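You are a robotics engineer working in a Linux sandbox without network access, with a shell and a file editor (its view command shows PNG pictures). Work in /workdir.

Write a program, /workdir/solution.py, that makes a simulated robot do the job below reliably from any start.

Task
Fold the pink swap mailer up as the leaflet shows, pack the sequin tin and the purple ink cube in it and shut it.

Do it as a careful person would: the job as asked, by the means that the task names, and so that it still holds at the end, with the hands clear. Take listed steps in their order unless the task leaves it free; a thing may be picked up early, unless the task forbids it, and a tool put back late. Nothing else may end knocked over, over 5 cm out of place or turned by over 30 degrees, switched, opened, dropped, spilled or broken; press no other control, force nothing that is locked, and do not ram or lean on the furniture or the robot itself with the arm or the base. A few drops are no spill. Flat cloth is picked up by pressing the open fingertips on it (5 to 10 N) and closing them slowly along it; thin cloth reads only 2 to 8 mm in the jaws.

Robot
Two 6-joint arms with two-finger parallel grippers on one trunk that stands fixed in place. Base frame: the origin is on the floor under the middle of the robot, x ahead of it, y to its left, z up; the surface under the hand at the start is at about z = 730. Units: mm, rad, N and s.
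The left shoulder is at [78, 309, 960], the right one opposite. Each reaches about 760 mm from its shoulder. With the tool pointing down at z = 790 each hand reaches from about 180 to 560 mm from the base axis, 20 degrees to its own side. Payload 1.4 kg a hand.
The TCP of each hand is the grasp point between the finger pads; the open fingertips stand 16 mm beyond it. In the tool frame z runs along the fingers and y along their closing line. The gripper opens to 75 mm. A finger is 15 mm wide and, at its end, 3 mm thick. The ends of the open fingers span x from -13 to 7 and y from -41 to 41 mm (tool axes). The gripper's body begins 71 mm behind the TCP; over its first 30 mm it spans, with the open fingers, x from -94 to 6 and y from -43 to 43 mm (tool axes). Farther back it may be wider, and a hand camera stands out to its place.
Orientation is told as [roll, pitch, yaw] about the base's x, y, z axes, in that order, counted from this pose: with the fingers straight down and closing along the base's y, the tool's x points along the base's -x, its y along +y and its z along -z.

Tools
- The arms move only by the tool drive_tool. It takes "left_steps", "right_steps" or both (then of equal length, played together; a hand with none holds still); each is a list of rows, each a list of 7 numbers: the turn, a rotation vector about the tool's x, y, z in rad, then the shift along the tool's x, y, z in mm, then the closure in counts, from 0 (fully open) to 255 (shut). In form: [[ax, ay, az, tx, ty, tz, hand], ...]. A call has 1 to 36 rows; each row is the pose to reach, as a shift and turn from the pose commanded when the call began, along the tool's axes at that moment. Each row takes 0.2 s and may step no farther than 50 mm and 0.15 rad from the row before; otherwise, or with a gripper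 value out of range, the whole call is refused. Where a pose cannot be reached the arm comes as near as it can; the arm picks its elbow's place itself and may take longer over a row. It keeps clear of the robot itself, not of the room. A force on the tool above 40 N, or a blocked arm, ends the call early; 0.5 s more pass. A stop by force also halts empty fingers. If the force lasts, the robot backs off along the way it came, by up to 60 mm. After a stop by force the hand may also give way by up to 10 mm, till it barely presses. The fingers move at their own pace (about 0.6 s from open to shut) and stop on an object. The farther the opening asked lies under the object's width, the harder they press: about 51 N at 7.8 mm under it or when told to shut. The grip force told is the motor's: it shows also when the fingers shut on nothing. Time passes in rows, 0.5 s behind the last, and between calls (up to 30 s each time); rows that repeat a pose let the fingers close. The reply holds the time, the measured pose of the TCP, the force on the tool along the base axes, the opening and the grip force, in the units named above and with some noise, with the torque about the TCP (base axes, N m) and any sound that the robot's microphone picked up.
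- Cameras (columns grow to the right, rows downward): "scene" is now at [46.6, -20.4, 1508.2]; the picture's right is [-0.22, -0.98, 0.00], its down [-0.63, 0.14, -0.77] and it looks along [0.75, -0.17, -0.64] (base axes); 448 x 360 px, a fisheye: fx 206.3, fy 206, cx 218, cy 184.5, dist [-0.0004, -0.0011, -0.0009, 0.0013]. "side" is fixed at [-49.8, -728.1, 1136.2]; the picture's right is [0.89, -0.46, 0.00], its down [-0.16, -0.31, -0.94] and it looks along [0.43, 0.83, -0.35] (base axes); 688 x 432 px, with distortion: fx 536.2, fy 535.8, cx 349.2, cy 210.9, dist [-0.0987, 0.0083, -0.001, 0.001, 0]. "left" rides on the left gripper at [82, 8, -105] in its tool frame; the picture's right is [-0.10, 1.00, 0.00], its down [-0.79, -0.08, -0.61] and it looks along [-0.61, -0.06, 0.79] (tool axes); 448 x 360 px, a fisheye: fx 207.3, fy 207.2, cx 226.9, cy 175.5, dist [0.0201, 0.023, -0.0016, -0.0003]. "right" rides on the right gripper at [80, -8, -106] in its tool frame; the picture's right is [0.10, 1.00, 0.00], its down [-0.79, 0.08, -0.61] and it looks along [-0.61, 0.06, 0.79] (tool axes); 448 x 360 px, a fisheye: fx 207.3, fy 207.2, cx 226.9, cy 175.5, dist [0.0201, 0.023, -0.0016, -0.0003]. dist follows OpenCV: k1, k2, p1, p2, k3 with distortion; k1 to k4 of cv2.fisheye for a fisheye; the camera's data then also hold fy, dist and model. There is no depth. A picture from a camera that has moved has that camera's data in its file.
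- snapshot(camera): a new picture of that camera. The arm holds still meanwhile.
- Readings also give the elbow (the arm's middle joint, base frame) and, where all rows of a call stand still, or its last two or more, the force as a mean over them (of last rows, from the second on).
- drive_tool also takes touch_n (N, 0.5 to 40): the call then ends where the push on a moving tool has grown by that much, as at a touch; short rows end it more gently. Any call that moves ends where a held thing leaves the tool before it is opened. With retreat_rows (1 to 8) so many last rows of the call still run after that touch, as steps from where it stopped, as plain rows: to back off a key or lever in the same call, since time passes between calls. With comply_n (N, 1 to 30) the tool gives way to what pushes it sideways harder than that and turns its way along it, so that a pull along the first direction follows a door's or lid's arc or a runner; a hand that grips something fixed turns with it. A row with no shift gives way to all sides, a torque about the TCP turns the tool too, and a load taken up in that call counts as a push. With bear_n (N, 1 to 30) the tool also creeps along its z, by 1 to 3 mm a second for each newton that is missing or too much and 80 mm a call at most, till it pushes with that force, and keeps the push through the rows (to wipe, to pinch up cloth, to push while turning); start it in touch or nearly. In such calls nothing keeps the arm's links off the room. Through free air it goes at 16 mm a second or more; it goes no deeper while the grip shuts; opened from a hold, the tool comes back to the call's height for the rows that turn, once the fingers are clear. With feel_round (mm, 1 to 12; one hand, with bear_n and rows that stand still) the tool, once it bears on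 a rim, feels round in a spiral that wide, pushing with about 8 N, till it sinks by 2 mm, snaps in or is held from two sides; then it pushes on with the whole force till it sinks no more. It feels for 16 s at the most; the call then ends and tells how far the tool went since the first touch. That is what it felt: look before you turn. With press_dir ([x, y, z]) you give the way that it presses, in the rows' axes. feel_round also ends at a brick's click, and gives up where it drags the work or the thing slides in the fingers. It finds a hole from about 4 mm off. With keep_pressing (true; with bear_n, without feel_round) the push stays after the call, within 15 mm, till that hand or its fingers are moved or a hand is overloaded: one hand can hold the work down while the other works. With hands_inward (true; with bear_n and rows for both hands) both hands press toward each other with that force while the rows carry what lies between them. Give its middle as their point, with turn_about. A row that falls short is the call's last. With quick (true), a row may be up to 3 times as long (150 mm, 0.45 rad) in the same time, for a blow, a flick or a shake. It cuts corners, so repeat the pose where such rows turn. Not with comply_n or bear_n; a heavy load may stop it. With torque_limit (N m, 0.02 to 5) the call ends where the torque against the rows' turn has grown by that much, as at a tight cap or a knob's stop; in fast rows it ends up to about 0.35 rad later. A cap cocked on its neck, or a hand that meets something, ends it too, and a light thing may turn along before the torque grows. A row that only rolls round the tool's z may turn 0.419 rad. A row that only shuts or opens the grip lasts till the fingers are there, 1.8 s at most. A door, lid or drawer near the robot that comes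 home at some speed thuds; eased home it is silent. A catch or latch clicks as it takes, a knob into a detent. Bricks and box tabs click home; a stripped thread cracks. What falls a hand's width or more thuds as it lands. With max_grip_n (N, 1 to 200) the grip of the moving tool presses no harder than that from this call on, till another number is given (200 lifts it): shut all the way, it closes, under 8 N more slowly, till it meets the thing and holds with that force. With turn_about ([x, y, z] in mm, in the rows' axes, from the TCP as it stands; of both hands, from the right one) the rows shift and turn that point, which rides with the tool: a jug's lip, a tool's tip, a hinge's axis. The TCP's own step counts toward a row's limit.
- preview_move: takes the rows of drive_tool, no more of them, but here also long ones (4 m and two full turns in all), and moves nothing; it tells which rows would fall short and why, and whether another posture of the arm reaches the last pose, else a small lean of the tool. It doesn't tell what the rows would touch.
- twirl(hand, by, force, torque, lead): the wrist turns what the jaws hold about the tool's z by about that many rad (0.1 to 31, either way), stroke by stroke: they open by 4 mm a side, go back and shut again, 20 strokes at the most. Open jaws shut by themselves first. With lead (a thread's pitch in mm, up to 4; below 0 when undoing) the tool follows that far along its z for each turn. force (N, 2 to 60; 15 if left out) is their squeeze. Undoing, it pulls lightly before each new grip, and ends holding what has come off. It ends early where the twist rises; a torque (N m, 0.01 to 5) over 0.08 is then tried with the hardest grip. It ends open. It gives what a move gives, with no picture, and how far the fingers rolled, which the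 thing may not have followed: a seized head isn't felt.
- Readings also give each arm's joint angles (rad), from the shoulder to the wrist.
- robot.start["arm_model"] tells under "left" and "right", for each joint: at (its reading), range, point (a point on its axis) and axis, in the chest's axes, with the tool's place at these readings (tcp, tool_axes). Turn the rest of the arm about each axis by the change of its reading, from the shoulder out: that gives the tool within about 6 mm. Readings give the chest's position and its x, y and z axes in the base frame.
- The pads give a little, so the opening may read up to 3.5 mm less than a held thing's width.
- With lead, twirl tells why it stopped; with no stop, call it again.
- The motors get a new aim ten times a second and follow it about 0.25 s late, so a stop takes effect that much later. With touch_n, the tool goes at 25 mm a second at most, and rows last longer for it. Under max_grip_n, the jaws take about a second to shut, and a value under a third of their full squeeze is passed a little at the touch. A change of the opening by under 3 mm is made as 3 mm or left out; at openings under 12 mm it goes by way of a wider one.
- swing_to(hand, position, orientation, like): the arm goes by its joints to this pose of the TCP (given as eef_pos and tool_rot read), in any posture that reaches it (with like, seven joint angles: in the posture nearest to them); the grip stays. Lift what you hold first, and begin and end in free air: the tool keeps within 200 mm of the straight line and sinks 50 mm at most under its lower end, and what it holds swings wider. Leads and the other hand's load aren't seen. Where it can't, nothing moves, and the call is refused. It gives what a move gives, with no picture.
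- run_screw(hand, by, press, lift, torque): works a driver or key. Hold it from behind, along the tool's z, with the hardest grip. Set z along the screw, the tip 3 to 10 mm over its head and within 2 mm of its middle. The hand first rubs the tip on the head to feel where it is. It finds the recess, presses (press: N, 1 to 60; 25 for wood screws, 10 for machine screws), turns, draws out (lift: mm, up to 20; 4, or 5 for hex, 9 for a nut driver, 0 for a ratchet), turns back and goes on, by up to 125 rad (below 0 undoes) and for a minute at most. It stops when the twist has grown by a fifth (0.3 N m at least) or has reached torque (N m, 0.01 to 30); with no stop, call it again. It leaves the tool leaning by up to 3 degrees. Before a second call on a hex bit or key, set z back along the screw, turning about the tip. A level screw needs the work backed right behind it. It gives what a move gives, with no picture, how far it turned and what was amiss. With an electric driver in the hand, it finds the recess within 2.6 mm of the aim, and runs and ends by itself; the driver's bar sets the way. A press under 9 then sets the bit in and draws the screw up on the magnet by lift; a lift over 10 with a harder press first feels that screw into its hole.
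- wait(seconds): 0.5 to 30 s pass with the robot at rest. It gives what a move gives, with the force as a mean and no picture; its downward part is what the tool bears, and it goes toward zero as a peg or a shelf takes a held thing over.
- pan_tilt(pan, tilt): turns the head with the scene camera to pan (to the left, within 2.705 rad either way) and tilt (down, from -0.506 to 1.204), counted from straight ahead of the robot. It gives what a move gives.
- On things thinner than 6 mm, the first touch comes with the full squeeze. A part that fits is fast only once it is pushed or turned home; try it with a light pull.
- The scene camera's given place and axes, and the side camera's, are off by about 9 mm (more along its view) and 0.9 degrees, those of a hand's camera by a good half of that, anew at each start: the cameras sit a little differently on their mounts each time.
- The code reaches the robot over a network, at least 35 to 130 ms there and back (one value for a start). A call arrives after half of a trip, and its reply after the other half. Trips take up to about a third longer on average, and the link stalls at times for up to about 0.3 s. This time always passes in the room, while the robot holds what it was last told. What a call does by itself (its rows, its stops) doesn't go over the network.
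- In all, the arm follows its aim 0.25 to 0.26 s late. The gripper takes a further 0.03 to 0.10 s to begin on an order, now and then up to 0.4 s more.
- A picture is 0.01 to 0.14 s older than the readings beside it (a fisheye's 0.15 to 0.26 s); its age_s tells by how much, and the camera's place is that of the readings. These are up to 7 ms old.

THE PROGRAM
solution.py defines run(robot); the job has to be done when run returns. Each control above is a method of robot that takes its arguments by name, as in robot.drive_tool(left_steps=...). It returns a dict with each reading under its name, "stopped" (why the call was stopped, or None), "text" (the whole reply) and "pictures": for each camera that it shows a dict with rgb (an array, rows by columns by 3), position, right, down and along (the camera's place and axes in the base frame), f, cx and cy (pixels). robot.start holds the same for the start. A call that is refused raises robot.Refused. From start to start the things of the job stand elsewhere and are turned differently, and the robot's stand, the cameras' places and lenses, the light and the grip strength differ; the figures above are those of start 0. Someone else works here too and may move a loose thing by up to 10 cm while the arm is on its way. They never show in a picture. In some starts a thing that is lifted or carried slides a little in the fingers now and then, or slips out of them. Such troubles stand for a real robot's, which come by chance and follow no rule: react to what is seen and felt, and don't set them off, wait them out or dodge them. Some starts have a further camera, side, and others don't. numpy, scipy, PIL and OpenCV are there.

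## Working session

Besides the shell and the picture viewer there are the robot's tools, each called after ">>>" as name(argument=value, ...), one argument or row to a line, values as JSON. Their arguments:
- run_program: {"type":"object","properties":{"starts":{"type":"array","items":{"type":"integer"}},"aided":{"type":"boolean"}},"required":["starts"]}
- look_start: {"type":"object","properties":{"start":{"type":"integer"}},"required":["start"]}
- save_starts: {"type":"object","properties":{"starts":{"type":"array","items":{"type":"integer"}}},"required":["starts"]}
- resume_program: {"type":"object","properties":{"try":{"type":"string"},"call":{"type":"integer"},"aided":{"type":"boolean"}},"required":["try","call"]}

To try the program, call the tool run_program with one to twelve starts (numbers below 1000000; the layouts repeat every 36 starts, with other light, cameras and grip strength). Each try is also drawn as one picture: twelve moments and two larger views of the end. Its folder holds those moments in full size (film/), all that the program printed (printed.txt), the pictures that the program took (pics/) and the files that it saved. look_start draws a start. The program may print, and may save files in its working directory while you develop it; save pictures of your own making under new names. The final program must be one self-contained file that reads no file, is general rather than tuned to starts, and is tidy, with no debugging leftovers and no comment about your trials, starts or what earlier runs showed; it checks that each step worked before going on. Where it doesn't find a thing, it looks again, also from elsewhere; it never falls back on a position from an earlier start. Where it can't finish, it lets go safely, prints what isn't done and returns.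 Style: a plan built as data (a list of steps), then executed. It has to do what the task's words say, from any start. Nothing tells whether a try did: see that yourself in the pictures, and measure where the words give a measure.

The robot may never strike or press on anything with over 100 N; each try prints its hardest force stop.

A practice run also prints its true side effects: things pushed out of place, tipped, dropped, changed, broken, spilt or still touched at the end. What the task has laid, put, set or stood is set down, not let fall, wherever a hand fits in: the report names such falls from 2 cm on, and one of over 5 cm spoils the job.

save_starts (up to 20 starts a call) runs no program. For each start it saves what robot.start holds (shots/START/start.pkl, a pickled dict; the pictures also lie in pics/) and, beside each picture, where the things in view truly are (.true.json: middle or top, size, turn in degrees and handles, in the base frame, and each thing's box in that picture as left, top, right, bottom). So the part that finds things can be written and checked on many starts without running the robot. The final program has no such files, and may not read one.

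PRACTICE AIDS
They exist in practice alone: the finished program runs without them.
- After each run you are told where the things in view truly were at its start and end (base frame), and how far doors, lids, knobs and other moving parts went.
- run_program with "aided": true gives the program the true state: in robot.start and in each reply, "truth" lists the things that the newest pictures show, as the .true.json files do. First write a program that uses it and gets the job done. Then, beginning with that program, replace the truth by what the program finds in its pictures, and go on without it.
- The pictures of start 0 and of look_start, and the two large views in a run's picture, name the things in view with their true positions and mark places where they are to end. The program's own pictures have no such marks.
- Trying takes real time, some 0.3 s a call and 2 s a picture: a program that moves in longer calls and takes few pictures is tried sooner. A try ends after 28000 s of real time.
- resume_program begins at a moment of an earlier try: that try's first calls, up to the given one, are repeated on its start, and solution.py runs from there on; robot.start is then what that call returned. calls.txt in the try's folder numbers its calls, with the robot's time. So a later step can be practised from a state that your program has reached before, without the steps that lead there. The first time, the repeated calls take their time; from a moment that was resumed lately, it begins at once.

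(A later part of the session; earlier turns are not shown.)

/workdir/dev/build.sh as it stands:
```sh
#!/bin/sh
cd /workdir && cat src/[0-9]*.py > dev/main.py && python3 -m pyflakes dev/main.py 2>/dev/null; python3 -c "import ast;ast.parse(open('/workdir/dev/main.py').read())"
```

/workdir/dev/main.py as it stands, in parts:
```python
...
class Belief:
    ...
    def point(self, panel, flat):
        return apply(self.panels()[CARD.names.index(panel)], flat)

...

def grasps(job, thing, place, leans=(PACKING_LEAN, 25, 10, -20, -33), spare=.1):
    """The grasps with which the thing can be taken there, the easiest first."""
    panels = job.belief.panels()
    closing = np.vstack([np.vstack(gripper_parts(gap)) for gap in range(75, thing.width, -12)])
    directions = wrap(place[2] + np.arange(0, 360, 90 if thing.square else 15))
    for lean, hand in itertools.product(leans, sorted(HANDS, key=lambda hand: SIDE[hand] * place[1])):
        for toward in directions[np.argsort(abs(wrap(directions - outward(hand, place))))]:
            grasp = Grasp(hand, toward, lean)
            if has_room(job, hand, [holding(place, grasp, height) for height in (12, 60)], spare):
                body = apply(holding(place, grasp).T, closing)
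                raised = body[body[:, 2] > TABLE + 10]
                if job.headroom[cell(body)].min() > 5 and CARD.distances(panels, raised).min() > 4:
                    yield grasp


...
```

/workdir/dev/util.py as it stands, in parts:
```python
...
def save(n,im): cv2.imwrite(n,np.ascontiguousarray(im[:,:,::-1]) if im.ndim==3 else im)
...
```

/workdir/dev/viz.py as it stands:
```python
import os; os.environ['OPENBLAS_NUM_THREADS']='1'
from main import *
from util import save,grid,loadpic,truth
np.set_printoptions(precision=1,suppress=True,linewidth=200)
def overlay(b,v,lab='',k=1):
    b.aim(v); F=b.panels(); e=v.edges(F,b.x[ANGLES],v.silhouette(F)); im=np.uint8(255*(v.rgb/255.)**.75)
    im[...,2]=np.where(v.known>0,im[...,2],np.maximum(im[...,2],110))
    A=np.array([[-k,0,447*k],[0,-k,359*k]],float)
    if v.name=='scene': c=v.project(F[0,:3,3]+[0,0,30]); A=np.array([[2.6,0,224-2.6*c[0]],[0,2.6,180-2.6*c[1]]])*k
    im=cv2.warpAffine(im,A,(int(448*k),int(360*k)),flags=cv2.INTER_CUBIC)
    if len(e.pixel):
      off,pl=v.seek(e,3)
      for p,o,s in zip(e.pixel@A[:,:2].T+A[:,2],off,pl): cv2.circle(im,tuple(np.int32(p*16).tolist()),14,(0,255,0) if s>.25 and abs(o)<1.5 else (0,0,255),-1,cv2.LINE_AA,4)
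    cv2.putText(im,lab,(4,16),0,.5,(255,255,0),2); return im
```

```bash
cd /workdir; sed -i 's/25, 10, -20, -33)/25, 10, -20, -35)/' src/82_things.py; sh dev/build.sh; (python3 dev/dry.py "range(0,18)" 1 q & python3 dev/dry.py "range(18,36)" 1 q; wait); awk 'length>120' dev/main.py; python3 -m pyflakes dev/main.py 2>&1 | head; cp dev/main.py solution.py; cp dev/main.py dev/sol_110.py
```

```text
python3.13: No module named pyflakes
```

>>> run_program(
  starts=[5457],
)

```text
start 5457: the program ran to its end; ended at 1069 s after 536 calls; force stops 0; side effects: none; picture: runs/110_start5457/film.png
truly, at the start (base frame, mm): pink swap mailer middle [360.0, -2.0, 731.0], turned -112.0 degrees; sequin tin middle [254.0, -206.0, 739.0], turned 147.0 degrees; pink swap mailer inside top [363.0, -3.0, 732.0], turned -112.0 degrees; purple ink cube middle [270.0, 240.0, 739.0], turned -63.0 degrees; pink swap mailer left front ear middle [329.0, 119.0, 731.0], turned to -0.0 degrees (shut 90.0, open 0.0); pink swap mailer left outer wall middle [399.0, 96.0, 731.0], turned to -0.0 degrees (shut 90.0, open 0.0); pink swap mailer left wall top middle [409.0, 120.0, 731.0], turned to -0.0 degrees (shut 90.0, open 0.0); pink swap mailer left inner wall middle [419.0, 144.0, 731.0], turned to -0.0 degrees (shut 90.0, open 0.0); pink swap mailer front wall middle [290.0, 26.0, 731.0], turned to 0.0 degrees (shut 90.0, open 0.0); pink swap mailer right front ear middle [254.0, -67.0, 731.0], turned to -0.0 degrees (shut 90.0, open 0.0); pink swap mailer right wall top middle [310.0, -123.0, 731.0], turned to -0.0 degrees (shut 90.0, open 0.0); pink swap mailer right inner wall middle [301.0, -147.0, 731.0], turned to -0.0 degrees (shut 90.0, open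 0.0); pink swap mailer right outer wall middle [320.0, -99.0, 731.0], turned to -0.0 degrees (shut 90.0, open 0.0); pink swap mailer left back ear middle [465.0, 64.0, 731.0], turned to 0.0 degrees (shut 90.0, open 0.0); pink swap mailer right back ear middle [390.0, -122.0, 731.0], turned to 0.0 degrees (shut 90.0, open 0.0); pink swap mailer back wall middle [429.0, -30.0, 731.0], turned to -0.0 degrees (shut 90.0, open 0.0)
truly, at the end (base frame, mm): pink swap mailer middle [426.0, 4.0, 731.0], turned -90.0 degrees; sequin tin middle [416.0, -22.0, 741.0], turned 73.0 degrees; pink swap mailer inside top [430.0, 4.0, 732.0], turned -90.0 degrees; purple ink cube middle [423.0, 29.0, 741.0], turned 0.0 degrees; purple pennant middle [352.0, 510.0, 738.0], turned -90.0 degrees; teal pennant middle [282.0, 535.0, 738.0], turned -90.0 degrees; letter r sticker middle [422.0, 535.0, 738.0], turned -90.0 degrees; yellow pennant middle [352.0, 585.0, 738.0], turned -90.0 degrees; beige release board middle [387.0, 582.0, 732.0], turned -90.0 degrees; letter t sticker middle [492.0, 510.0, 738.0], turned -90.0 degrees; pink pennant middle [282.0, 635.0, 738.0], turned -90.0 degrees; letter c sticker middle [422.0, 635.0, 738.0], turned -90.0 degrees; letter u sticker middle [492.0, 585.0, 738.0], turned -90.0 degrees; pink swap mailer left wall top middle [427.0, 83.0, 779.0], turned to 88.5 degrees (shut 90.0, open 0.0); pink swap mailer left front ear middle [397.0, 83.0, 754.0], turned to 89.4 degrees (shut 90.0, open 0.0); pink swap mailer left outer wall middle [427.0, 85.0, 755.0], turned to 89.4 degrees (shut 90.0, open 0.0)
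truly, parts that move: pink swap mailer left front ear turns from 90 (shut) to 0 (open) degrees: -0 at the start, -0 to 156.2 on the way, 89.4 at the end; pink swap mailer left outer wall turns from 90 (shut) to 0 (open) degrees: -0 at the start, -0 to 90.4 on the way, 89.4 at the end; pink swap mailer left wall top turns from 90 (shut) to 0 (open) degrees: -0 at the start, -0.4 to 102.1 on the way, 88.5 at the end; pink swap mailer left inner wall turns from 90 (shut) to 0 (open) degrees: -0 at the start, -0.4 to 108.1 on the way, 90.6 at the end; pink swap mailer front wall turns from 90 (shut) to 0 (open) degrees: 0 at the start, 0 to 91 on the way, 89 at the end; pink swap mailer right front ear turns from 90 (shut) to 0 (open) degrees: -0 at the start, -0 to 152.4 on the way, 89.4 at the end; pink swap mailer right wall top turns from 90 (shut) to 0 (open) degrees: -0 at the start, -0 to 103.3 on the way, 88.5 at the end; pink swap mailer right inner wall turns from 90 (shut) to 0 (open) degrees: -0 at the start, -0 to 101.9 on the way, 90.7 at the end
The mailer is folded, packed and shut.
```

View /workdir/runs/110_start5457/film.png

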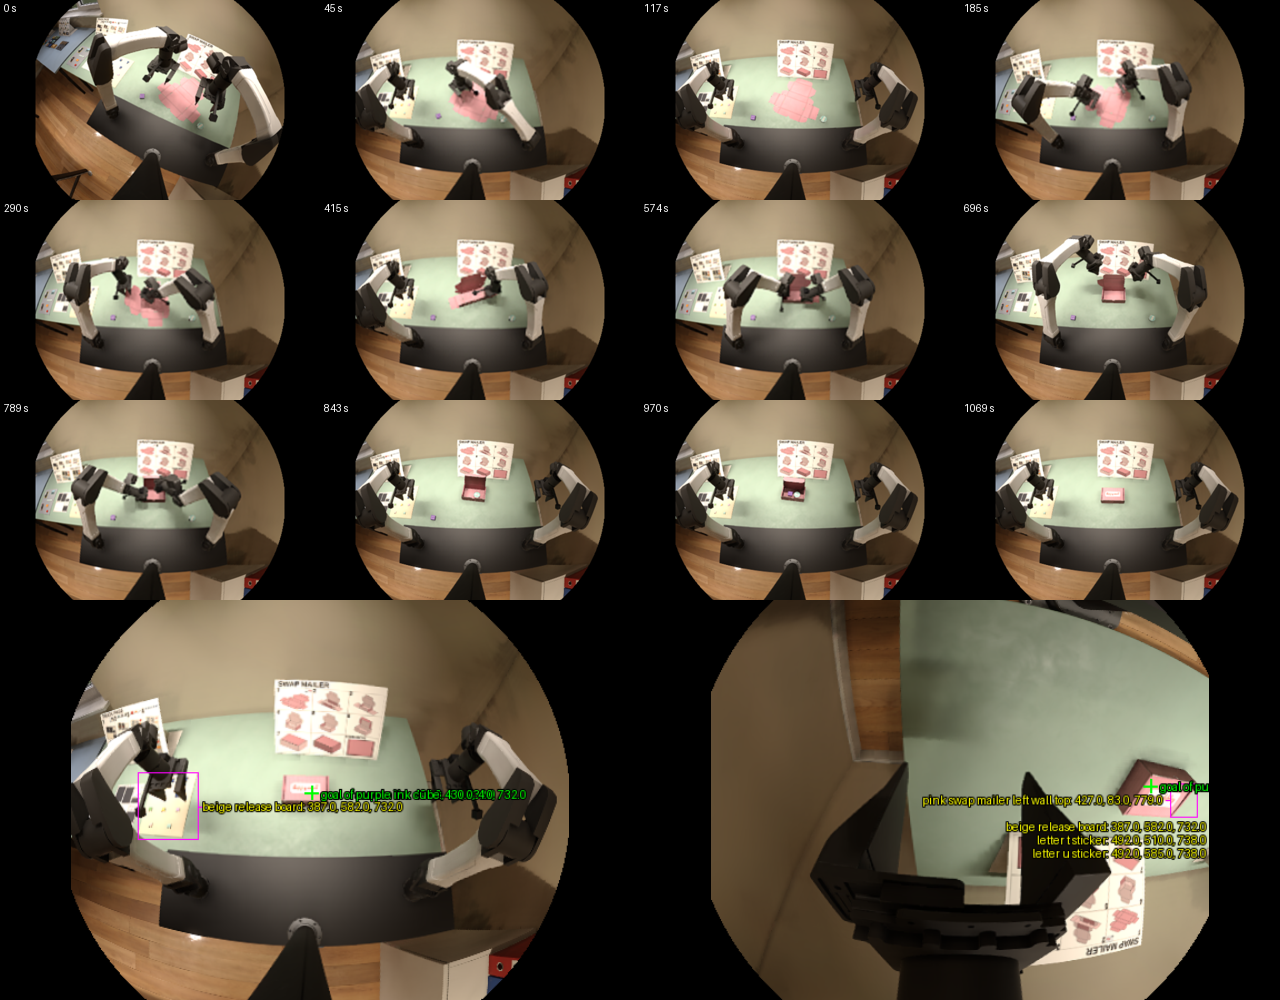

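```bash
cd /workdir; cat dev/pk.py; ls runs/110_start5457/pics | grep png | tail -48 | tr '\n' ' '
```

```text
import sys; sys.path.insert(0,'/workdir/dev')
from viz import *
import pickle,glob,re
def load(f):
    pre,vs,a,k,held,m,tr=pickle.load(open(f,'rb')); V=[]
    for name,q,data,kn in vs:
        v=View(name,data,q); v.known=np.float32(np.unpackbits(kn)[:v.known.size].reshape(v.known.shape)); V.append(v)
    b=pickle.loads(pre); b.allow(6,held); b.update(V,{}); return b,V
def val(view,belief,thing):
    t=view.logs@thing.tint; mean=cv2.mean(t, view.silhouette(belief.panels()) * (view.known > 0))[0]
    ins=(abs(apply(inv(belief.box), GROUND)[..., :2]) < (62, 36)).all(2); px=view.project(GROUND + thing.height * Z)
    rel=cv2.erode(sample(view.known*(t-mean), px), np.ones((4, 4)))[ins].max()
    ab=cv2.erode(sample(np.where(view.known>0,t,-1).astype(np.float32), px), np.ones((4, 4)))[ins].max()
    return rel,ab,next(thing.sightings(view,ins))[0]
if __name__=='__main__':
  R={}
  for d in sorted(sum([glob.glob(f'runs/{r}_*') for r in sys.argv[1:]],[])):
    L=open(d+'/log.txt').read(); mr=re.findall(r'(\d+) look make_room',L); ck=re.findall(r'(\d+) look check',L)
    if not mr or len(ck)<2: continue
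    for n,present in ((mr[-1],0),(ck[-1],1)):
        b,V=load(d+'/ov/%04d.pkl'%int(n))
        for t in (TIN,CUBE): R.setdefault((t.name,present),[]).append((d[5:],[val(v,b,t) for v in V]))
  pickle.dump(R,open('/tmp/pk.pkl','wb'))
  np.set_printoptions(precision=2)
  for k,r in sorted(R.items()):
    A=np.array([x[1] for x in r]); print(k,len(A))
    for i,nm in enumerate(('rel','abs','match')): print('  ',nm,'min',A[...,i].min(0),'med',np.median(A[...,i],0),'max',A[...,i].max(0),'best view: %.2f..%.2f'%(A[...,i].max(1).min(),A[...,i].max()))
405_right.png 406_scene.png 409_right.png 421_left.png 422_right.png 423_scene.png 427_left.png 428_right.png 429_scene.png 432_left.png 438_left.png 439_right.png 451_left.png 452_right.png 453_scene.png 461_left.png 462_right.png 463_scene.png 466_right.png 472_right.png 473_scene.png 480_left.png 481_right.png 482_scene.png 485_right.png 488_right.png 501_left.png 507_left.png 508_scene.png 515_left.png 516_right.png 517_scene.png 518_left.png 519_right.png 520_scene.png 523_left.png 529_left.png 530_right.png 542_left.png 543_right.png 544_scene.png 550_left.png 551_right.png 559_left.png 560_right.png 575_left.png 576_right.png 577_scene.png 
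```

>>> resume_program(
  try="109_start5457",
  call=59,
)

```text
start 5457: the program ran to its end; ended at 1126 s after 568 calls; force stops 0; side effects: none; picture: runs/111_start5457/film.png
truly, at the start (base frame, mm): pink swap mailer middle [360.0, -2.0, 731.0], turned -112.0 degrees; sequin tin middle [254.0, -206.0, 739.0], turned 147.0 degrees; pink swap mailer inside top [363.0, -3.0, 732.0], turned -112.0 degrees; purple ink cube middle [270.0, 240.0, 739.0], turned -63.0 degrees; pink swap mailer left front ear middle [329.0, 119.0, 731.0], turned to -0.0 degrees (shut 90.0, open 0.0); pink swap mailer left outer wall middle [399.0, 96.0, 731.0], turned to -0.0 degrees (shut 90.0, open 0.0); pink swap mailer left wall top middle [409.0, 120.0, 731.0], turned to -0.0 degrees (shut 90.0, open 0.0); pink swap mailer left inner wall middle [419.0, 144.0, 731.0], turned to -0.0 degrees (shut 90.0, open 0.0); pink swap mailer front wall middle [290.0, 26.0, 731.0], turned to 0.0 degrees (shut 90.0, open 0.0); pink swap mailer right front ear middle [254.0, -67.0, 731.0], turned to -0.0 degrees (shut 90.0, open 0.0); pink swap mailer right wall top middle [310.0, -123.0, 731.0], turned to -0.0 degrees (shut 90.0, open 0.0); pink swap mailer right inner wall middle [301.0, -147.0, 731.0], turned to -0.0 degrees (shut 90.0, open 0.0); pink swap mailer right outer wall middle [320.0, -99.0, 731.0], turned to -0.0 degrees (shut 90.0, open 0.0); pink swap mailer left back ear middle [465.0, 64.0, 731.0], turned to 0.0 degrees (shut 90.0, open 0.0); pink swap mailer right back ear middle [390.0, -122.0, 731.0], turned to 0.0 degrees (shut 90.0, open 0.0); pink swap mailer back wall middle [429.0, -30.0, 731.0], turned to -0.0 degrees (shut 90.0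, open 0.0)
truly, at the end (base frame, mm): pink swap mailer middle [478.0, -151.0, 731.0], turned -96.0 degrees; sequin tin middle [471.0, -167.0, 741.0], turned 63.0 degrees; pink swap mailer inside top [482.0, -151.0, 732.0], turned -96.0 degrees; purple ink cube middle [488.0, 200.0, 739.0], turned -14.0 degrees; beige release board middle [387.0, 582.0, 732.0], turned -90.0 degrees; pink swap mailer right wall top middle [469.0, -229.0, 779.0], turned to 88.3 degrees (shut 90.0, open 0.0); pink swap mailer right front ear middle [440.0, -226.0, 754.0], turned to 89.4 degrees (shut 90.0, open 0.0); letter t sticker middle [492.0, 510.0, 738.0], turned -90.0 degrees; pink swap mailer right lid wing middle [514.0, -229.0, 833.0], turned to 84.3 degrees (shut 90.0, open 0.0); pink swap mailer right outer wall middle [469.0, -231.0, 755.0], turned to 89.4 degrees (shut 90.0, open 0.0); pink swap mailer right inner wall middle [470.0, -226.0, 756.0], turned to 90.8 degrees (shut 90.0, open 0.0); pink swap mailer right back ear middle [498.0, -232.0, 753.0], turned to 89.4 degrees (shut 90.0, open 0.0); letter u sticker middle [492.0, 585.0, 738.0], turned -90.0 degrees; pink swap mailer front wall middle [427.0, -146.0, 755.0], turned to 89.4 degrees (shut 90.0, open 0.0); pink swap mailer tuck flap middle [531.0, -157.0, 888.0], turned to 70.1 degrees (shut 90.0, open 0.0); pink swap mailer lid middle [539.0, -157.0, 828.0], turned to -11.7 degrees (shut 90.0, open 0.0)
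truly, parts that move: pink swap mailer left front ear turns from 90 (shut) to 0 (open) degrees: -0 at the start, -0 to 159.6 on the way, 89.4 at the end; pink swap mailer left outer wall turns from 90 (shut) to 0 (open) degrees: -0 at the start, -0 to 90.5 on the way, 89.4 at the end; pink swap mailer left wall top turns from 90 (shut) to 0 (open) degrees: -0 at the start, -0.9 to 103 on the way, 88.3 at the end; pink swap mailer left inner wall turns from 90 (shut) to 0 (open) degrees: -0 at the start, -0.7 to 108.9 on the way, 90.9 at the end; pink swap mailer front wall turns from 90 (shut) to 0 (open) degrees: 0 at the start, 0 to 91.3 on the way, 89.4 at the end; pink swap mailer right front ear turns from 90 (shut) to 0 (open) degrees: -0 at the start, -0 to 151.5 on the way, 89.4 at the end; pink swap mailer right wall top turns from 90 (shut) to 0 (open) degrees: -0 at the start, -0 to 103.4 on the way, 88.3 at the end; pink swap mailer right inner wall turns from 90 (shut) to 0 (open) degrees: -0 at the start, -0 to 107.3 on the way, 90.8 at the end
pack the ink cube: it did not come out as it should
pack the ink cube: the ink cube is not found within reach
pack the ink cube: the ink cube cannot be taken
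pack the ink cube: the ink cube cannot be taken
Not done: pack the ink cube; bend the lid forward; shut the lid
```

```bash
cd /workdir; sed -i 's/t=view.logs@thing.tint/t=thing.tint(view.logs)/' dev/pk.py; ls -d runs/*/log.txt | cut -c6-8 | uniq | tail -22 | tr '\n' ' '; timeout 560 python3 dev/pk.py $(ls -d runs/*/log.txt | cut -c6-8 | uniq | awk '$1>=88')
```

```text
078 079 080 081 082 083 085 086 087 088 089 090 091 092 093 100 101 102 104 105 106 107 ('ink cube', 0) 33
   rel min [ 0.01 -0.    0.  ] med [0.04 0.04 0.03] max [0.1  0.08 0.06] best view: 0.01..0.10
   abs min [-0.03 -0.05 -0.05] med [0.01 0.03 0.02] max [0.14 0.12 0.11] best view: -0.03..0.14
   match min [0.07 0.01 0.  ] med [0.15 0.16 0.13] max [0.2  0.24 0.2 ] best view: 0.07..0.24
('ink cube', 1) 33
   rel min [0.24 0.19 0.19] med [0.34 0.31 0.29] max [0.4  0.35 0.34] best view: 0.24..0.40
   abs min [0.29 0.2  0.17] med [0.32 0.29 0.29] max [0.37 0.34 0.33] best view: 0.29..0.37
   match min [0.6  0.37 0.52] med [0.74 0.59 0.69] max [0.81 0.7  0.75] best view: 0.60..0.81
('sequin tin', 0) 33
   rel min [0.06 0.06 0.03] med [0.09 0.08 0.06] max [0.12 0.14 0.15] best view: 0.06..0.15
   abs min [-0.2  -0.18 -0.19] med [-0.15 -0.14 -0.14] max [-0.12 -0.08 -0.05] best view: -0.18..-0.05
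   match min [0.15 0.14 0.13] med [0.19 0.17 0.17] max [0.21 0.27 0.19] best view: 0.16..0.27
('sequin tin', 1) 33
   rel min [0.22 0.16 0.07] med [0.27 0.24 0.25] max [0.29 0.28 0.28] best view: 0.22..0.29
   abs min [-0.01 -0.13 -0.12] med [0.04 0.03 0.05] max [0.08 0.07 0.08] best view: 0.04..0.08
   match min [0.22 0.17 0.17] med [0.28 0.2  0.28] max [0.34 0.3  0.36] best view: 0.24..0.36
```

```bash
cd /workdir; tail -125 runs/111_start5457/calls.txt | awk '{printf "%s %s %s; ", $1,$2,substr($4,1,2)}'; cat > /tmp/mont.py <<'E'
import sys,glob
from PIL import Image,ImageDraw
d,lo,hi=sys.argv[1],int(sys.argv[2]),int(sys.argv[3]); skip=sys.argv[4:] 
n=[f for f in sorted(glob.glob(f'/workdir/runs/{d}/pics/*.png')) if lo<=int(f.split('/')[-1][:3])<=hi and not any(s in f.split('/')[-1] for s in skip)]
c=5; W=Image.new('RGB',(358*c,288*((len(n)+c-1)//c)))
for i,k in enumerate(n):
    im=Image.open(k).convert('RGB')
    if 'scene' in k: im=im.crop((100,80,324,260))
    im=im.resize((358,288),Image.LANCZOS); ImageDraw.Draw(im).text((3,3),k.split('/')[-1],fill='yellow'); W.paste(im,(358*(i%c),288*(i//c)))
W.save('/tmp/m.png'); print(len(n))
E
ls runs/111_start5457/pics | grep png | tail -70 | tr '\n' ' '
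```

```text
503 928.9 sn; 504 931.4 dr; 505 933.1 dr; 506 937.3 dr; 507 939.8 dr; 508 941.2 wa; 509 941.4 sn; 510 941.5 sn; 511 944.2 dr; 512 946.3 dr; 513 947.9 dr; 514 949.6 dr; 515 953.7 dr; 516 955.1 wa; 517 955.2 sn; 518 955.4 sn; 519 955.5 sn; 520 961.9 dr; 521 963.4 wa; 522 963.5 sn; 523 967.9 dr; 524 969.3 wa; 525 969.4 sn; 526 970.0 sn; 527 970.4 sn; 528 973.5 dr; 529 974.9 wa; 530 975.1 sn; 531 978.1 dr; 532 980.7 dr; 533 982.2 wa; 534 982.3 sn; 535 985.4 dr; 536 987.4 dr; 537 988.9 wa; 538 989.0 sn; 539 991.6 dr; 540 993.7 dr; 541 995.2 wa; 542 995.3 sn; 543 997.9 dr; 544 999.4 dr; 545 1000.8 dr; 546 1002.1 dr; 547 1003.4 dr; 548 1004.8 wa; 549 1004.9 sn; 550 1005.1 sn; 551 1005.2 sn; 552 1006.2 sn; 553 1006.3 sn; 554 1006.5 sn; 555 1006.8 sn; 556 1006.9 sn; 557 1007.0 sn; 558 1012.4 dr; 559 1013.8 wa; 560 1013.9 sn; 561 1015.0 dr; 562 1016.1 dr; 563 1017.7 dr; 564 1021.0 dr; 565 1022.4 wa; 566 1022.5 sn; 567 1022.7 sn; 568 1026.6 dr; 569 1027.4 dr; 570 1029.1 dr; 571 1030.5 dr; 572 1035.2 dr; 573 1036.7 wa; 574 1036.8 sn; 575 1036.9 sn; 576 1037.1 sn; 577 1041.5 dr; 578 1043.0 wa; 579 1043.1 sn; 580 1047.8 dr; 581 1049.2 wa; 582 1049.4 sn; 583 1049.9 sn; 584 1050.5 sn; 585 1054.4 dr; 586 1055.8 wa; 587 1056.0 sn; 588 1058.9 dr; 589 1060.5 dr; 590 1064.8 dr; 591 1067.2 dr; 592 1068.9 dr; 593 1070.5 dr; 594 1071.5 dr; 595 1075.0 dr; 596 1077.9 dr; 597 1079.3 wa; 598 1079.4 sn; 599 1081.5 dr; 600 1083.0 dr; 601 1084.2 dr; 602 1087.0 dr; 603 1088.4 wa; 604 1088.5 sn; 605 1088.7 sn; 606 1088.8 sn; 607 1089.8 sn; 608 1090.0 sn; 609 1090.1 sn; 610 1093.2 dr; 611 1094.6 wa; 612 1094.7 sn; 613 1097.6 dr; 614 1099.2 dr; 615 1103.5 dr; 616 1105.9 dr; 617 1107.6 dr; 618 1109.0 dr; 619 1110.0 dr; 620 1113.4 dr; 621 1116.3 dr; 622 1117.7 wa; 623 1117.8 sn; 624 1120.0 dr;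 625 1121.4 dr; 626 1122.7 dr; 627 1125.4 dr; 451_scene.png 455_left.png 456_right.png 457_scene.png 460_right.png 472_left.png 473_right.png 474_scene.png 478_left.png 479_right.png 480_scene.png 483_left.png 489_left.png 490_right.png 502_left.png 503_right.png 504_scene.png 512_left.png 513_right.png 514_scene.png 517_right.png 523_right.png 524_scene.png 531_left.png 532_right.png 533_scene.png 536_left.png 547_left.png 553_left.png 554_scene.png 561_left.png 562_right.png 563_scene.png 566_left.png 569_left.png 570_right.png 571_scene.png 574_left.png 578_right.png 582_left.png 586_right.png 593_left.png 594_right.png 595_scene.png 596_left.png 597_right.png 598_scene.png 599_left.png 600_right.png 601_scene.png 604_left.png 610_left.png 611_right.png 618_left.png 619_right.png 620_scene.png 623_left.png 626_left.png 627_right.png 628_scene.png 631_left.png 642_left.png 648_left.png 649_right.png 650_scene.png 651_left.png 652_right.png 653_scene.png 656_left.png 667_left.png 
```

```bash
cd /workdir; python3 /tmp/mont.py 111_start5457 533 667 right 561 569 593 596 598 599 601 618 626 651 653
```

```text
22
```

View /tmp/m.png

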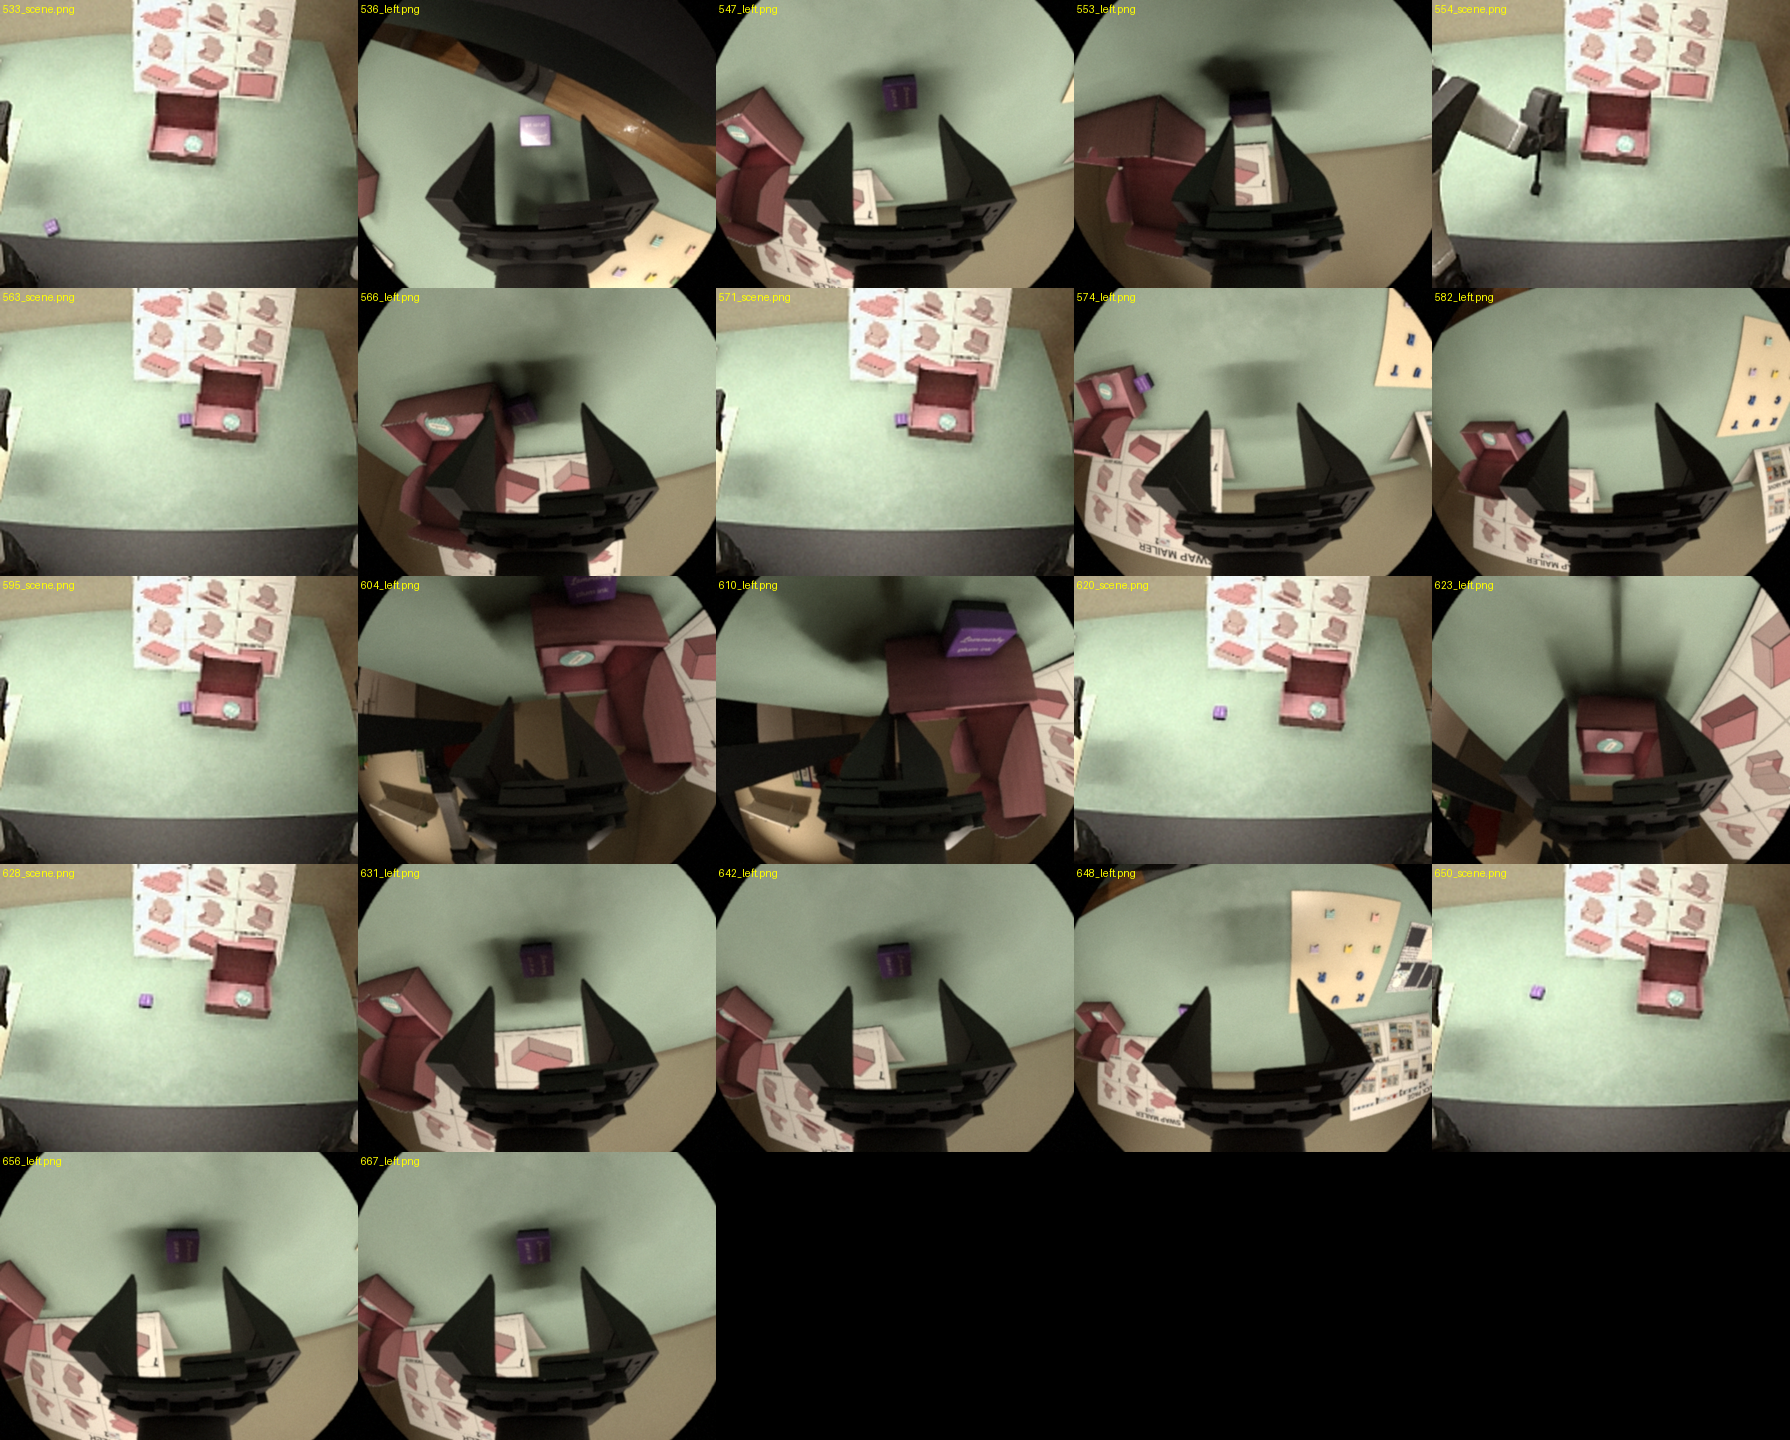

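```bash
cd /workdir; cat > /tmp/held.py <<'E'
import sys,glob,os
from PIL import Image,ImageDraw
out=[]
for d in sorted(sum([glob.glob(f'/workdir/runs/{r}_*') for r in sys.argv[2:]],[])):
    P={int(f.split('/')[-1][:3]):f for f in glob.glob(d+'/pics/*.png')}
    for n in sorted(P):
        if n>380 and sys.argv[1] in P[n] and 'scene' in P.get(n+1,'') and n-1 not in P: out.append(P[n])
c=10; W=Image.new('RGB',(180*c,200*((len(out)+c-1)//c)))
for i,k in enumerate(out):
    im=Image.open(k).convert('RGB').crop((165,85,285,218)).point(lambda v:255*(v/255)**.6).resize((180,200),Image.LANCZOS); ImageDraw.Draw(im).text((3,3),k.split('/')[-3].replace('start','')+' '+k.split('/')[-1][:3],fill='yellow'); W.paste(im,(180*(i%c),200*(i//c)))
W.save(f'/tmp/held_{sys.argv[1]}.png'); print(len(out))
E
python3 /tmp/held.py left 103 108 109 110 111; python3 /tmp/held.py right 103 108 109 110 111; sed -n '/^def stand_mailer/,/^def [a-z_]*(job, side/p' src/8*.py | head -60
```

```text
42
39
def stand_mailer(job, place):
    if (abs(wrap(job.belief.x[PLACE] - place)) > (12, 30, 7)).any():
        hold_front(job, "left")
        there = on_table(*place) @ inv(job.belief.box) @ job.arms.frames("left")[-1]
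        job.arms.move({"left": [job.arms.aim("left", T=there)]}, speed=50)
        job.belief.x[PLACE] = place
    job.release()
    job.look()


def make_room(job):
    """Stands the mailer a little farther out, where the hands have room in front of it."""
    job.station = np.array([max(job.station[0], 445), 0, -96])
    stand_mailer(job, job.station)


def clear_of(job, thing):
    """Slides the mailer away from the thing if that lies too close to it to be gripped."""
    place = first(whereabouts(job, thing), f"the {thing.name} is not found")
    away = job.belief.x[:2] - place[:2]
    if norm(away) < 140 and not any(grasps(job, thing, place)):
        stand_mailer(job, job.belief.x[PLACE] + (*35 * unit(away), 0))


def pack(job, thing, x):
    """Carries the thing low to the mailer's side, lifts it over the wall there and stands it inside at x."""
    def inside(x, y, height):
        return holding(apply(job.belief.box, (x, y, 0)), Grasp(None, job.belief.x[2] + 90, PACKING_LEAN), height)

    def fetches():
        place = find(job, thing)
        for grasp in grasps(job, thing, place, [PACKING_LEAN]):
            ways = passage(job, thing, grasp.hand, holding(place, grasp, 27), inside(150 * SIDE[grasp.hand], -20, 27))
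            if ways:
                yield grasp, ways

    job.release()
    clear_of(job, thing)
    fetch = next(fetches(), None)
    if fetch is None:
        move_to_clear(job, thing, 40 - norm(abs(GROUND[..., :2]) - (job.station[0] + 40, 230)))
    grasp, ways = fetch or first(fetches(), f"the {thing.name} cannot be taken")
    take(job, thing, grasp)
    job.arms.move({grasp.hand: ways})
    job.look([grasp.hand, "scene"])
    set_down(job, [inside(130 * SIDE[grasp.hand], -28, 74), inside(x, -24, 74), inside(x, -12, 45), inside(x, -4, 14)])
    job.arms.move({grasp.hand: [inside(x, -12, 45), inside(x, -45, 90)]})


def behind_lid(job, lid, force=(0, 0), off=0):
    """The open right hand with one finger at the back wall, rolled so that the other has the lid at that angle."""
    roll = np.interp(lid, (-32, 0, 15, 42, 65, 93), (116, 92, 77, 60, 40, 10))
    return job.stance()((20, 53 + off, 35), leaning(180, 52, -roll), np.array([6.5, -37.5, 16]), (0, *force), 75)


def bend_lid(job):
    """Gives the lid a forward set while the front wall is held: pushed from upright, it would tip the mailer over."""
    hold_front(job, "left", shallow=True)
    arms, behind = job.arms, partial(behind_lid, job)
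    job.travel("right", behind(job.belief["lid"] - 15, off=22))
```

View /tmp/held_left.png

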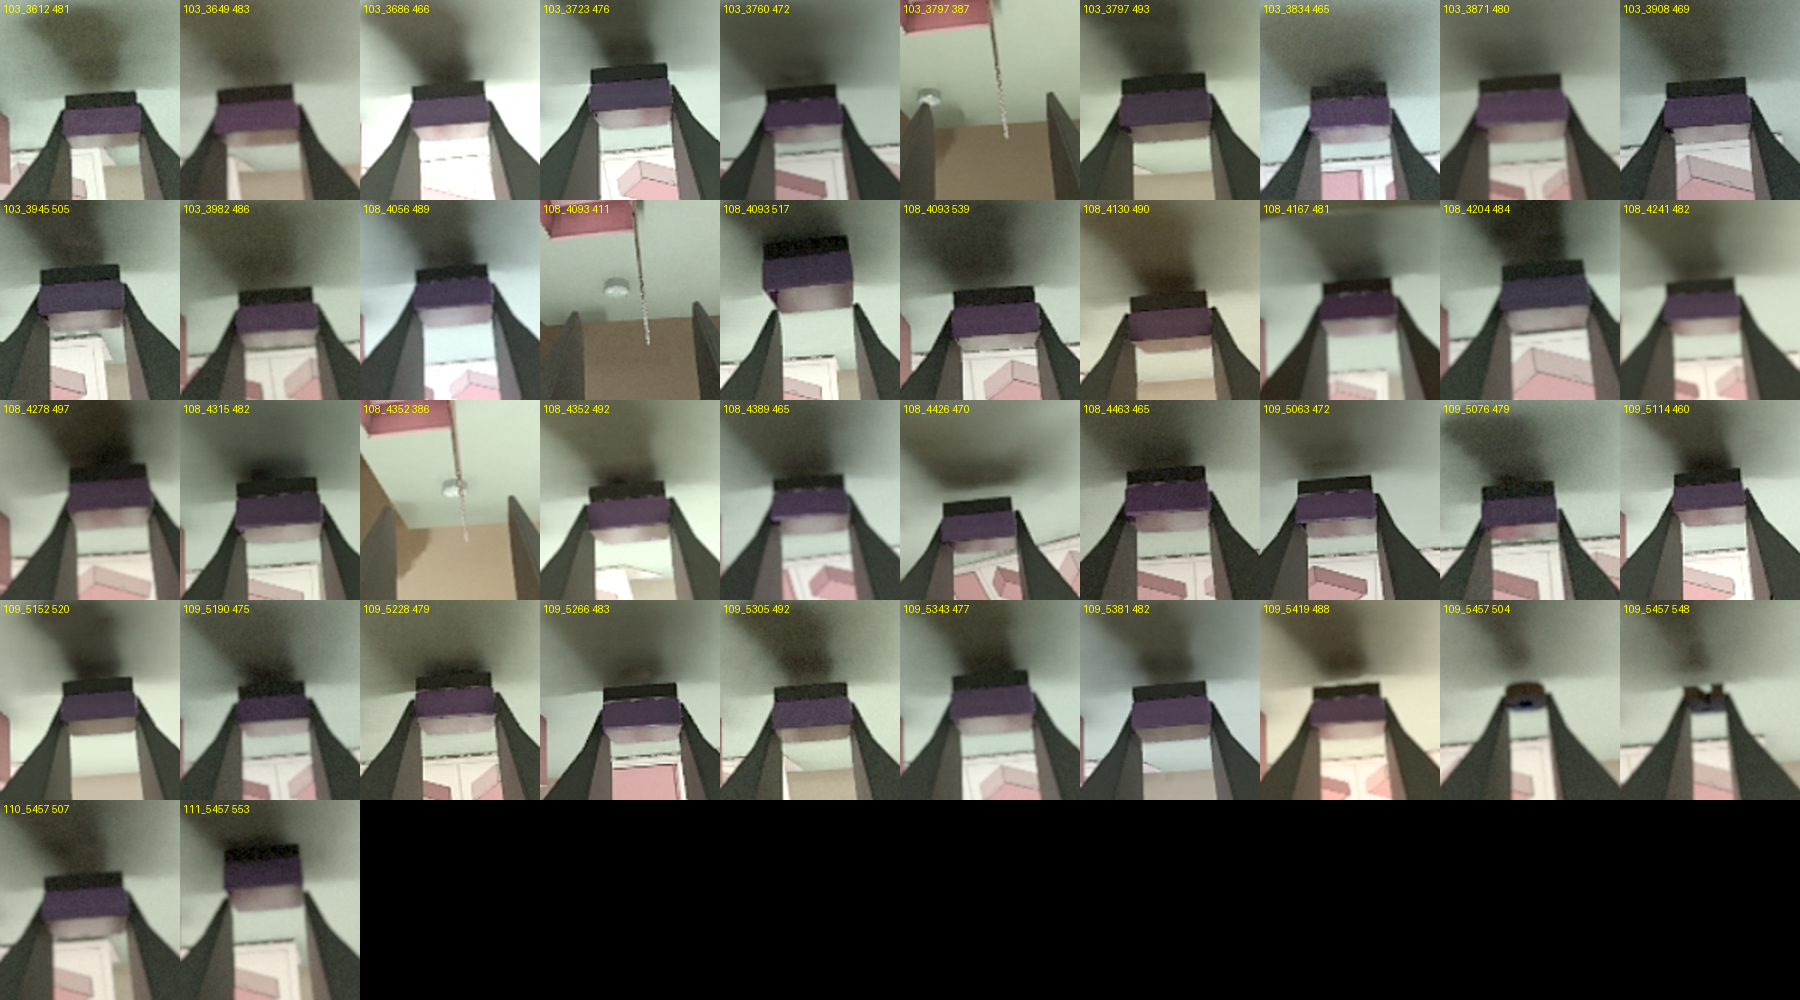

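View /tmp/held_right.png

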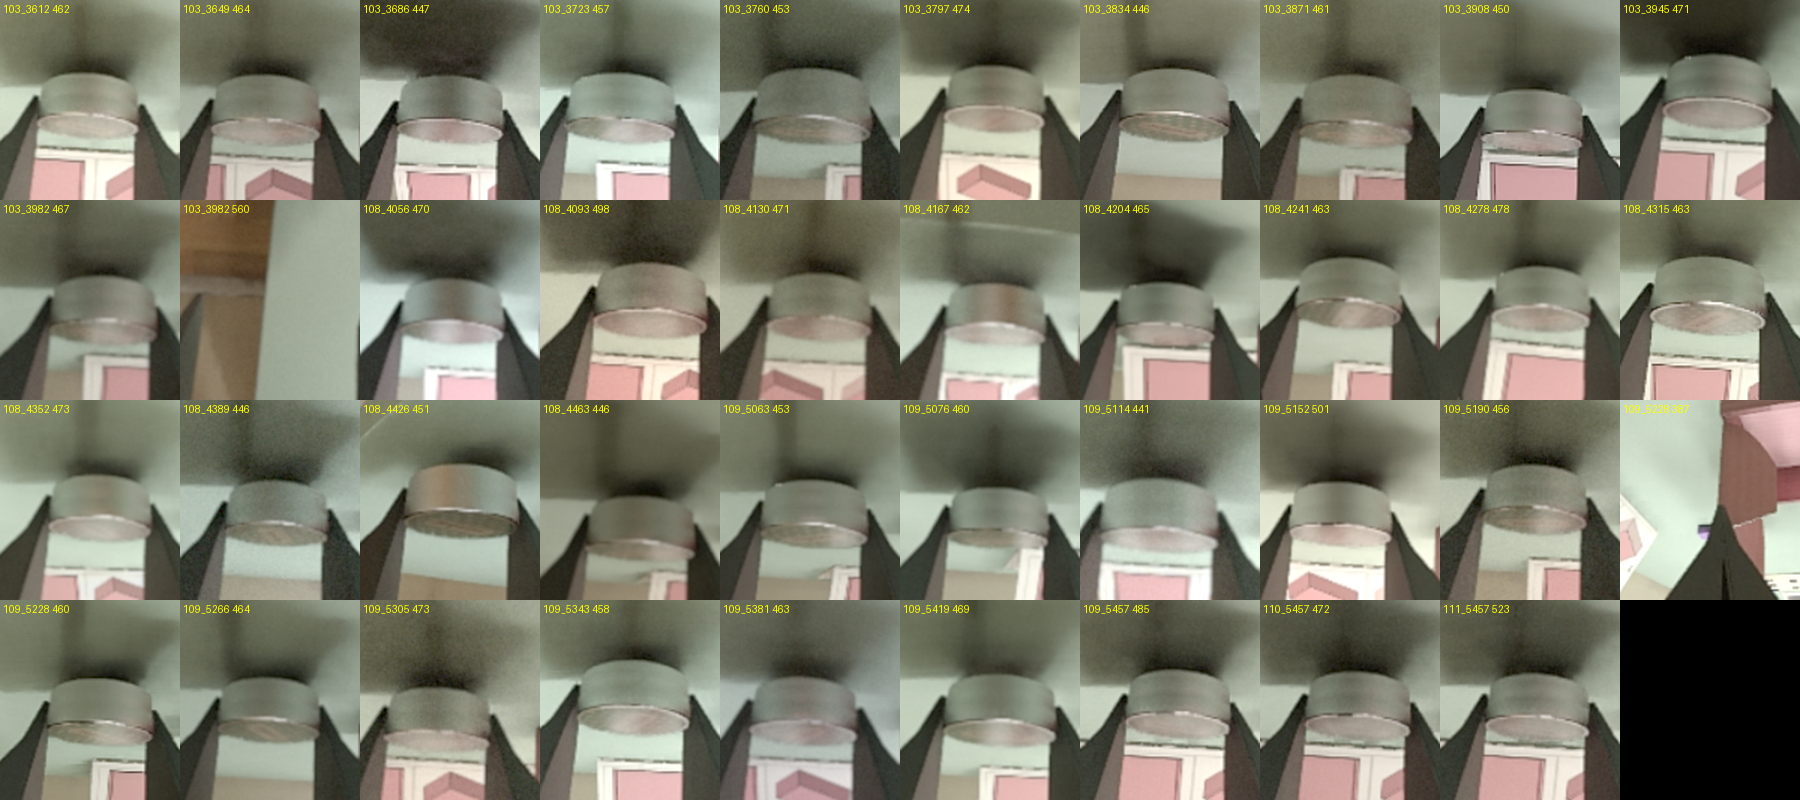

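```bash
cd /workdir; sed -n '/^def bend_lid/,$p' src/88_lid.py; sed -n '/^def hold_front/,/^def fold_ear/p' src/8[46]*.py | head -50
```

```text
def bend_lid(job):
    """Gives the lid a forward set while the front wall is held: pushed from upright, it would tip the mailer over."""
    hold_front(job, "left", shallow=True)
    arms, behind = job.arms, partial(behind_lid, job)
    job.travel("right", behind(job.belief["lid"] - 15, off=22))
    pushes = [behind(lid, push * cs(181 + lid), 4) for lid, push in ((0, .8), (15, 2), (38, 3))]
    arms.move({"right": pushes, "left": [arms.aim("left", force=-way.force - 2 * Z) for way in pushes]}, speed=30)
    arms.wait(15)
    arms.move({"right": [behind(10, off=4), behind(-15, off=22)], "left": [arms.aim("left", force=-Z)]}, speed=40)
    job.release()
    job.look(lid=(-15, 20))


def close_wings(job):
    """Nudges both wings inward at once: one that leans out would land on the side wall."""
    def beside(hand, x, push=0):
        point = on_lid(job.belief["lid"], 66, 90, 27)
        return job.stance(hand)((x, *point), leaning(150, 50, -70), force=-push * X, gap=0)

    for hand in HANDS:
        job.travel(hand, beside(hand, 100))
    job.arms.move({hand: [beside(hand, 66 - 2 * job.attempt, .5)] for hand in HANDS}, speed=40, hold=8)
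    job.arms.move({hand: [beside(hand, 115)] for hand in HANDS}, speed=60)
    job.look(HANDS, shift=3, left_wing=(80, 115), right_wing=(80, 115))


def in_front(job, x, point, force=(0, 0)):
    """The shut left hand in front of the mailer, turned so that the tuck passes over it."""
    return job.stance()((x, *point), leaning(38, 52, -70), force=(0, *force), gap=0)


def lower_lid(job):
    """The right hand brings the lid half down while the left hand keeps the mailer from sliding."""
    arms, start, behind, ahead = job.arms, job.belief["lid"], partial(behind_lid, job), partial(in_front, job)
    job.travel("left", ahead(-24, (-68, 38)))
    job.travel("right", behind(start - 15, off=22))
    pushes = [(lid, min(.6 + lid / 30, 1.4) * cs(181 + lid)) for lid in np.linspace(np.clip(start, 0, 40), 62, 5)]
    arms.move({"left": [ahead(-24, (-56, 38), (-push[0], 0)) for _, push in pushes],
               "right": [behind(lid, push, 2) for lid, push in pushes]}, speed=30)
    if norm(arms.lag("right")) > 15:
        arms.move({"right": [behind(0, off=8), behind(-25, off=22)]}, speed=30)
        raise Trouble("the lid does not come down")
    arms.wait(10)
    arms.move({"right": [behind(55, (-.3, -.6), 2)], "left": [ahead(0, (-85, 40))]}, speed=12)
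    arms.move({"left": [ahead(-22, point) for point in ((-100, 70), (-95, 115))]})
    job.look(HANDS, shift=10, lid=(25, 65))
    if job.belief["lid"] > 46:
        arms.move({"right": [behind(36)]}, speed=30)
        job.look(HANDS, lid=(25, 65))
    if not 30 < job.belief["lid"] < 62 or norm(behind(55).T[:3, 3] - arms.aim("right").T[:3, 3]) > 45:
        raise Trouble("the lid does not stay half shut")


def tuck_in(job):
    """The left hand bends the tuck back behind the front wall while the right hand presses the lid down."""
    arms, lid, tuck, behind = job.arms, job.belief["lid"], job.belief["tuck"], partial(behind_lid, job)

    def on_tuck(lid, tuck, push=0, off=4):
        ahead = cs(181 + lid + tuck)
        return in_front(job, 0, on_lid(lid + 2, 99.5, tuck, 31) - off * ahead, push * ahead)

    arms.move({"left": [on_tuck(lid, tuck, off=20)], "right": [behind(lid - 3)]}, speed=60)
    arms.move({"left": [on_tuck(lid + 2, tuck), on_tuck(lid + 6, 95, 1.3), on_tuck(lid + 6, 115, 1.8)],
               "right": [behind(lid + 2 * push, (-push, -.3)) for push in (0, .5, 1)]}, speed=30)
    arms.settle("left", 1)
    arms.move({"left": [on_tuck(58, 115, 1.8), on_tuck(63, 115, 1.8)],
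               "right": [behind(60, (-1.6, -1.4)), behind(75, (-1.6, -2))]}, speed=25)
    arms.settle("right", 1)
    arms.move({"left": [drawn_back(on_tuck(63, 115), by) for by in (20, 50)],
               "right": [behind(80, (-.3, -2))]}, speed=40)
    arms.move({"right": [behind(92, (0, -3))]}, speed=25)
    arms.wait(20)
    arms.move({"right": [behind(88), behind(60, off=10)]}, speed=40)
    job.let_go("right", 70)


def shut(job):
    if job.attempt and job.belief["lid"] < 20:
        bend_lid(job)
    if job.inland[cell(apply(job.belief.box, -25 * Y))] < 20:
        raise Trouble("the mailer is too near the table's edge")
    if job.belief["lid"] < 20:
        close_wings(job)
    lower_lid(job)
    tuck_in(job)
    job.retire()
    job.belief.expect(tuck=85)
    job.look(lid=(0, 92))


def hold_front(job, hand, shallow=False):
    """Has that hand hold the mailer at its station. Where it cannot reach, the other hand brings the mailer first."""
    if job.holders == {hand} or bring_to_station(job, hand, shallow):
        return
    if not all(bring_to_station(job, each, shallow) for each in (other(hand), hand)):
        raise Trouble("the front wall is out of reach")


def fold_ear(job, hand, wall):
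```

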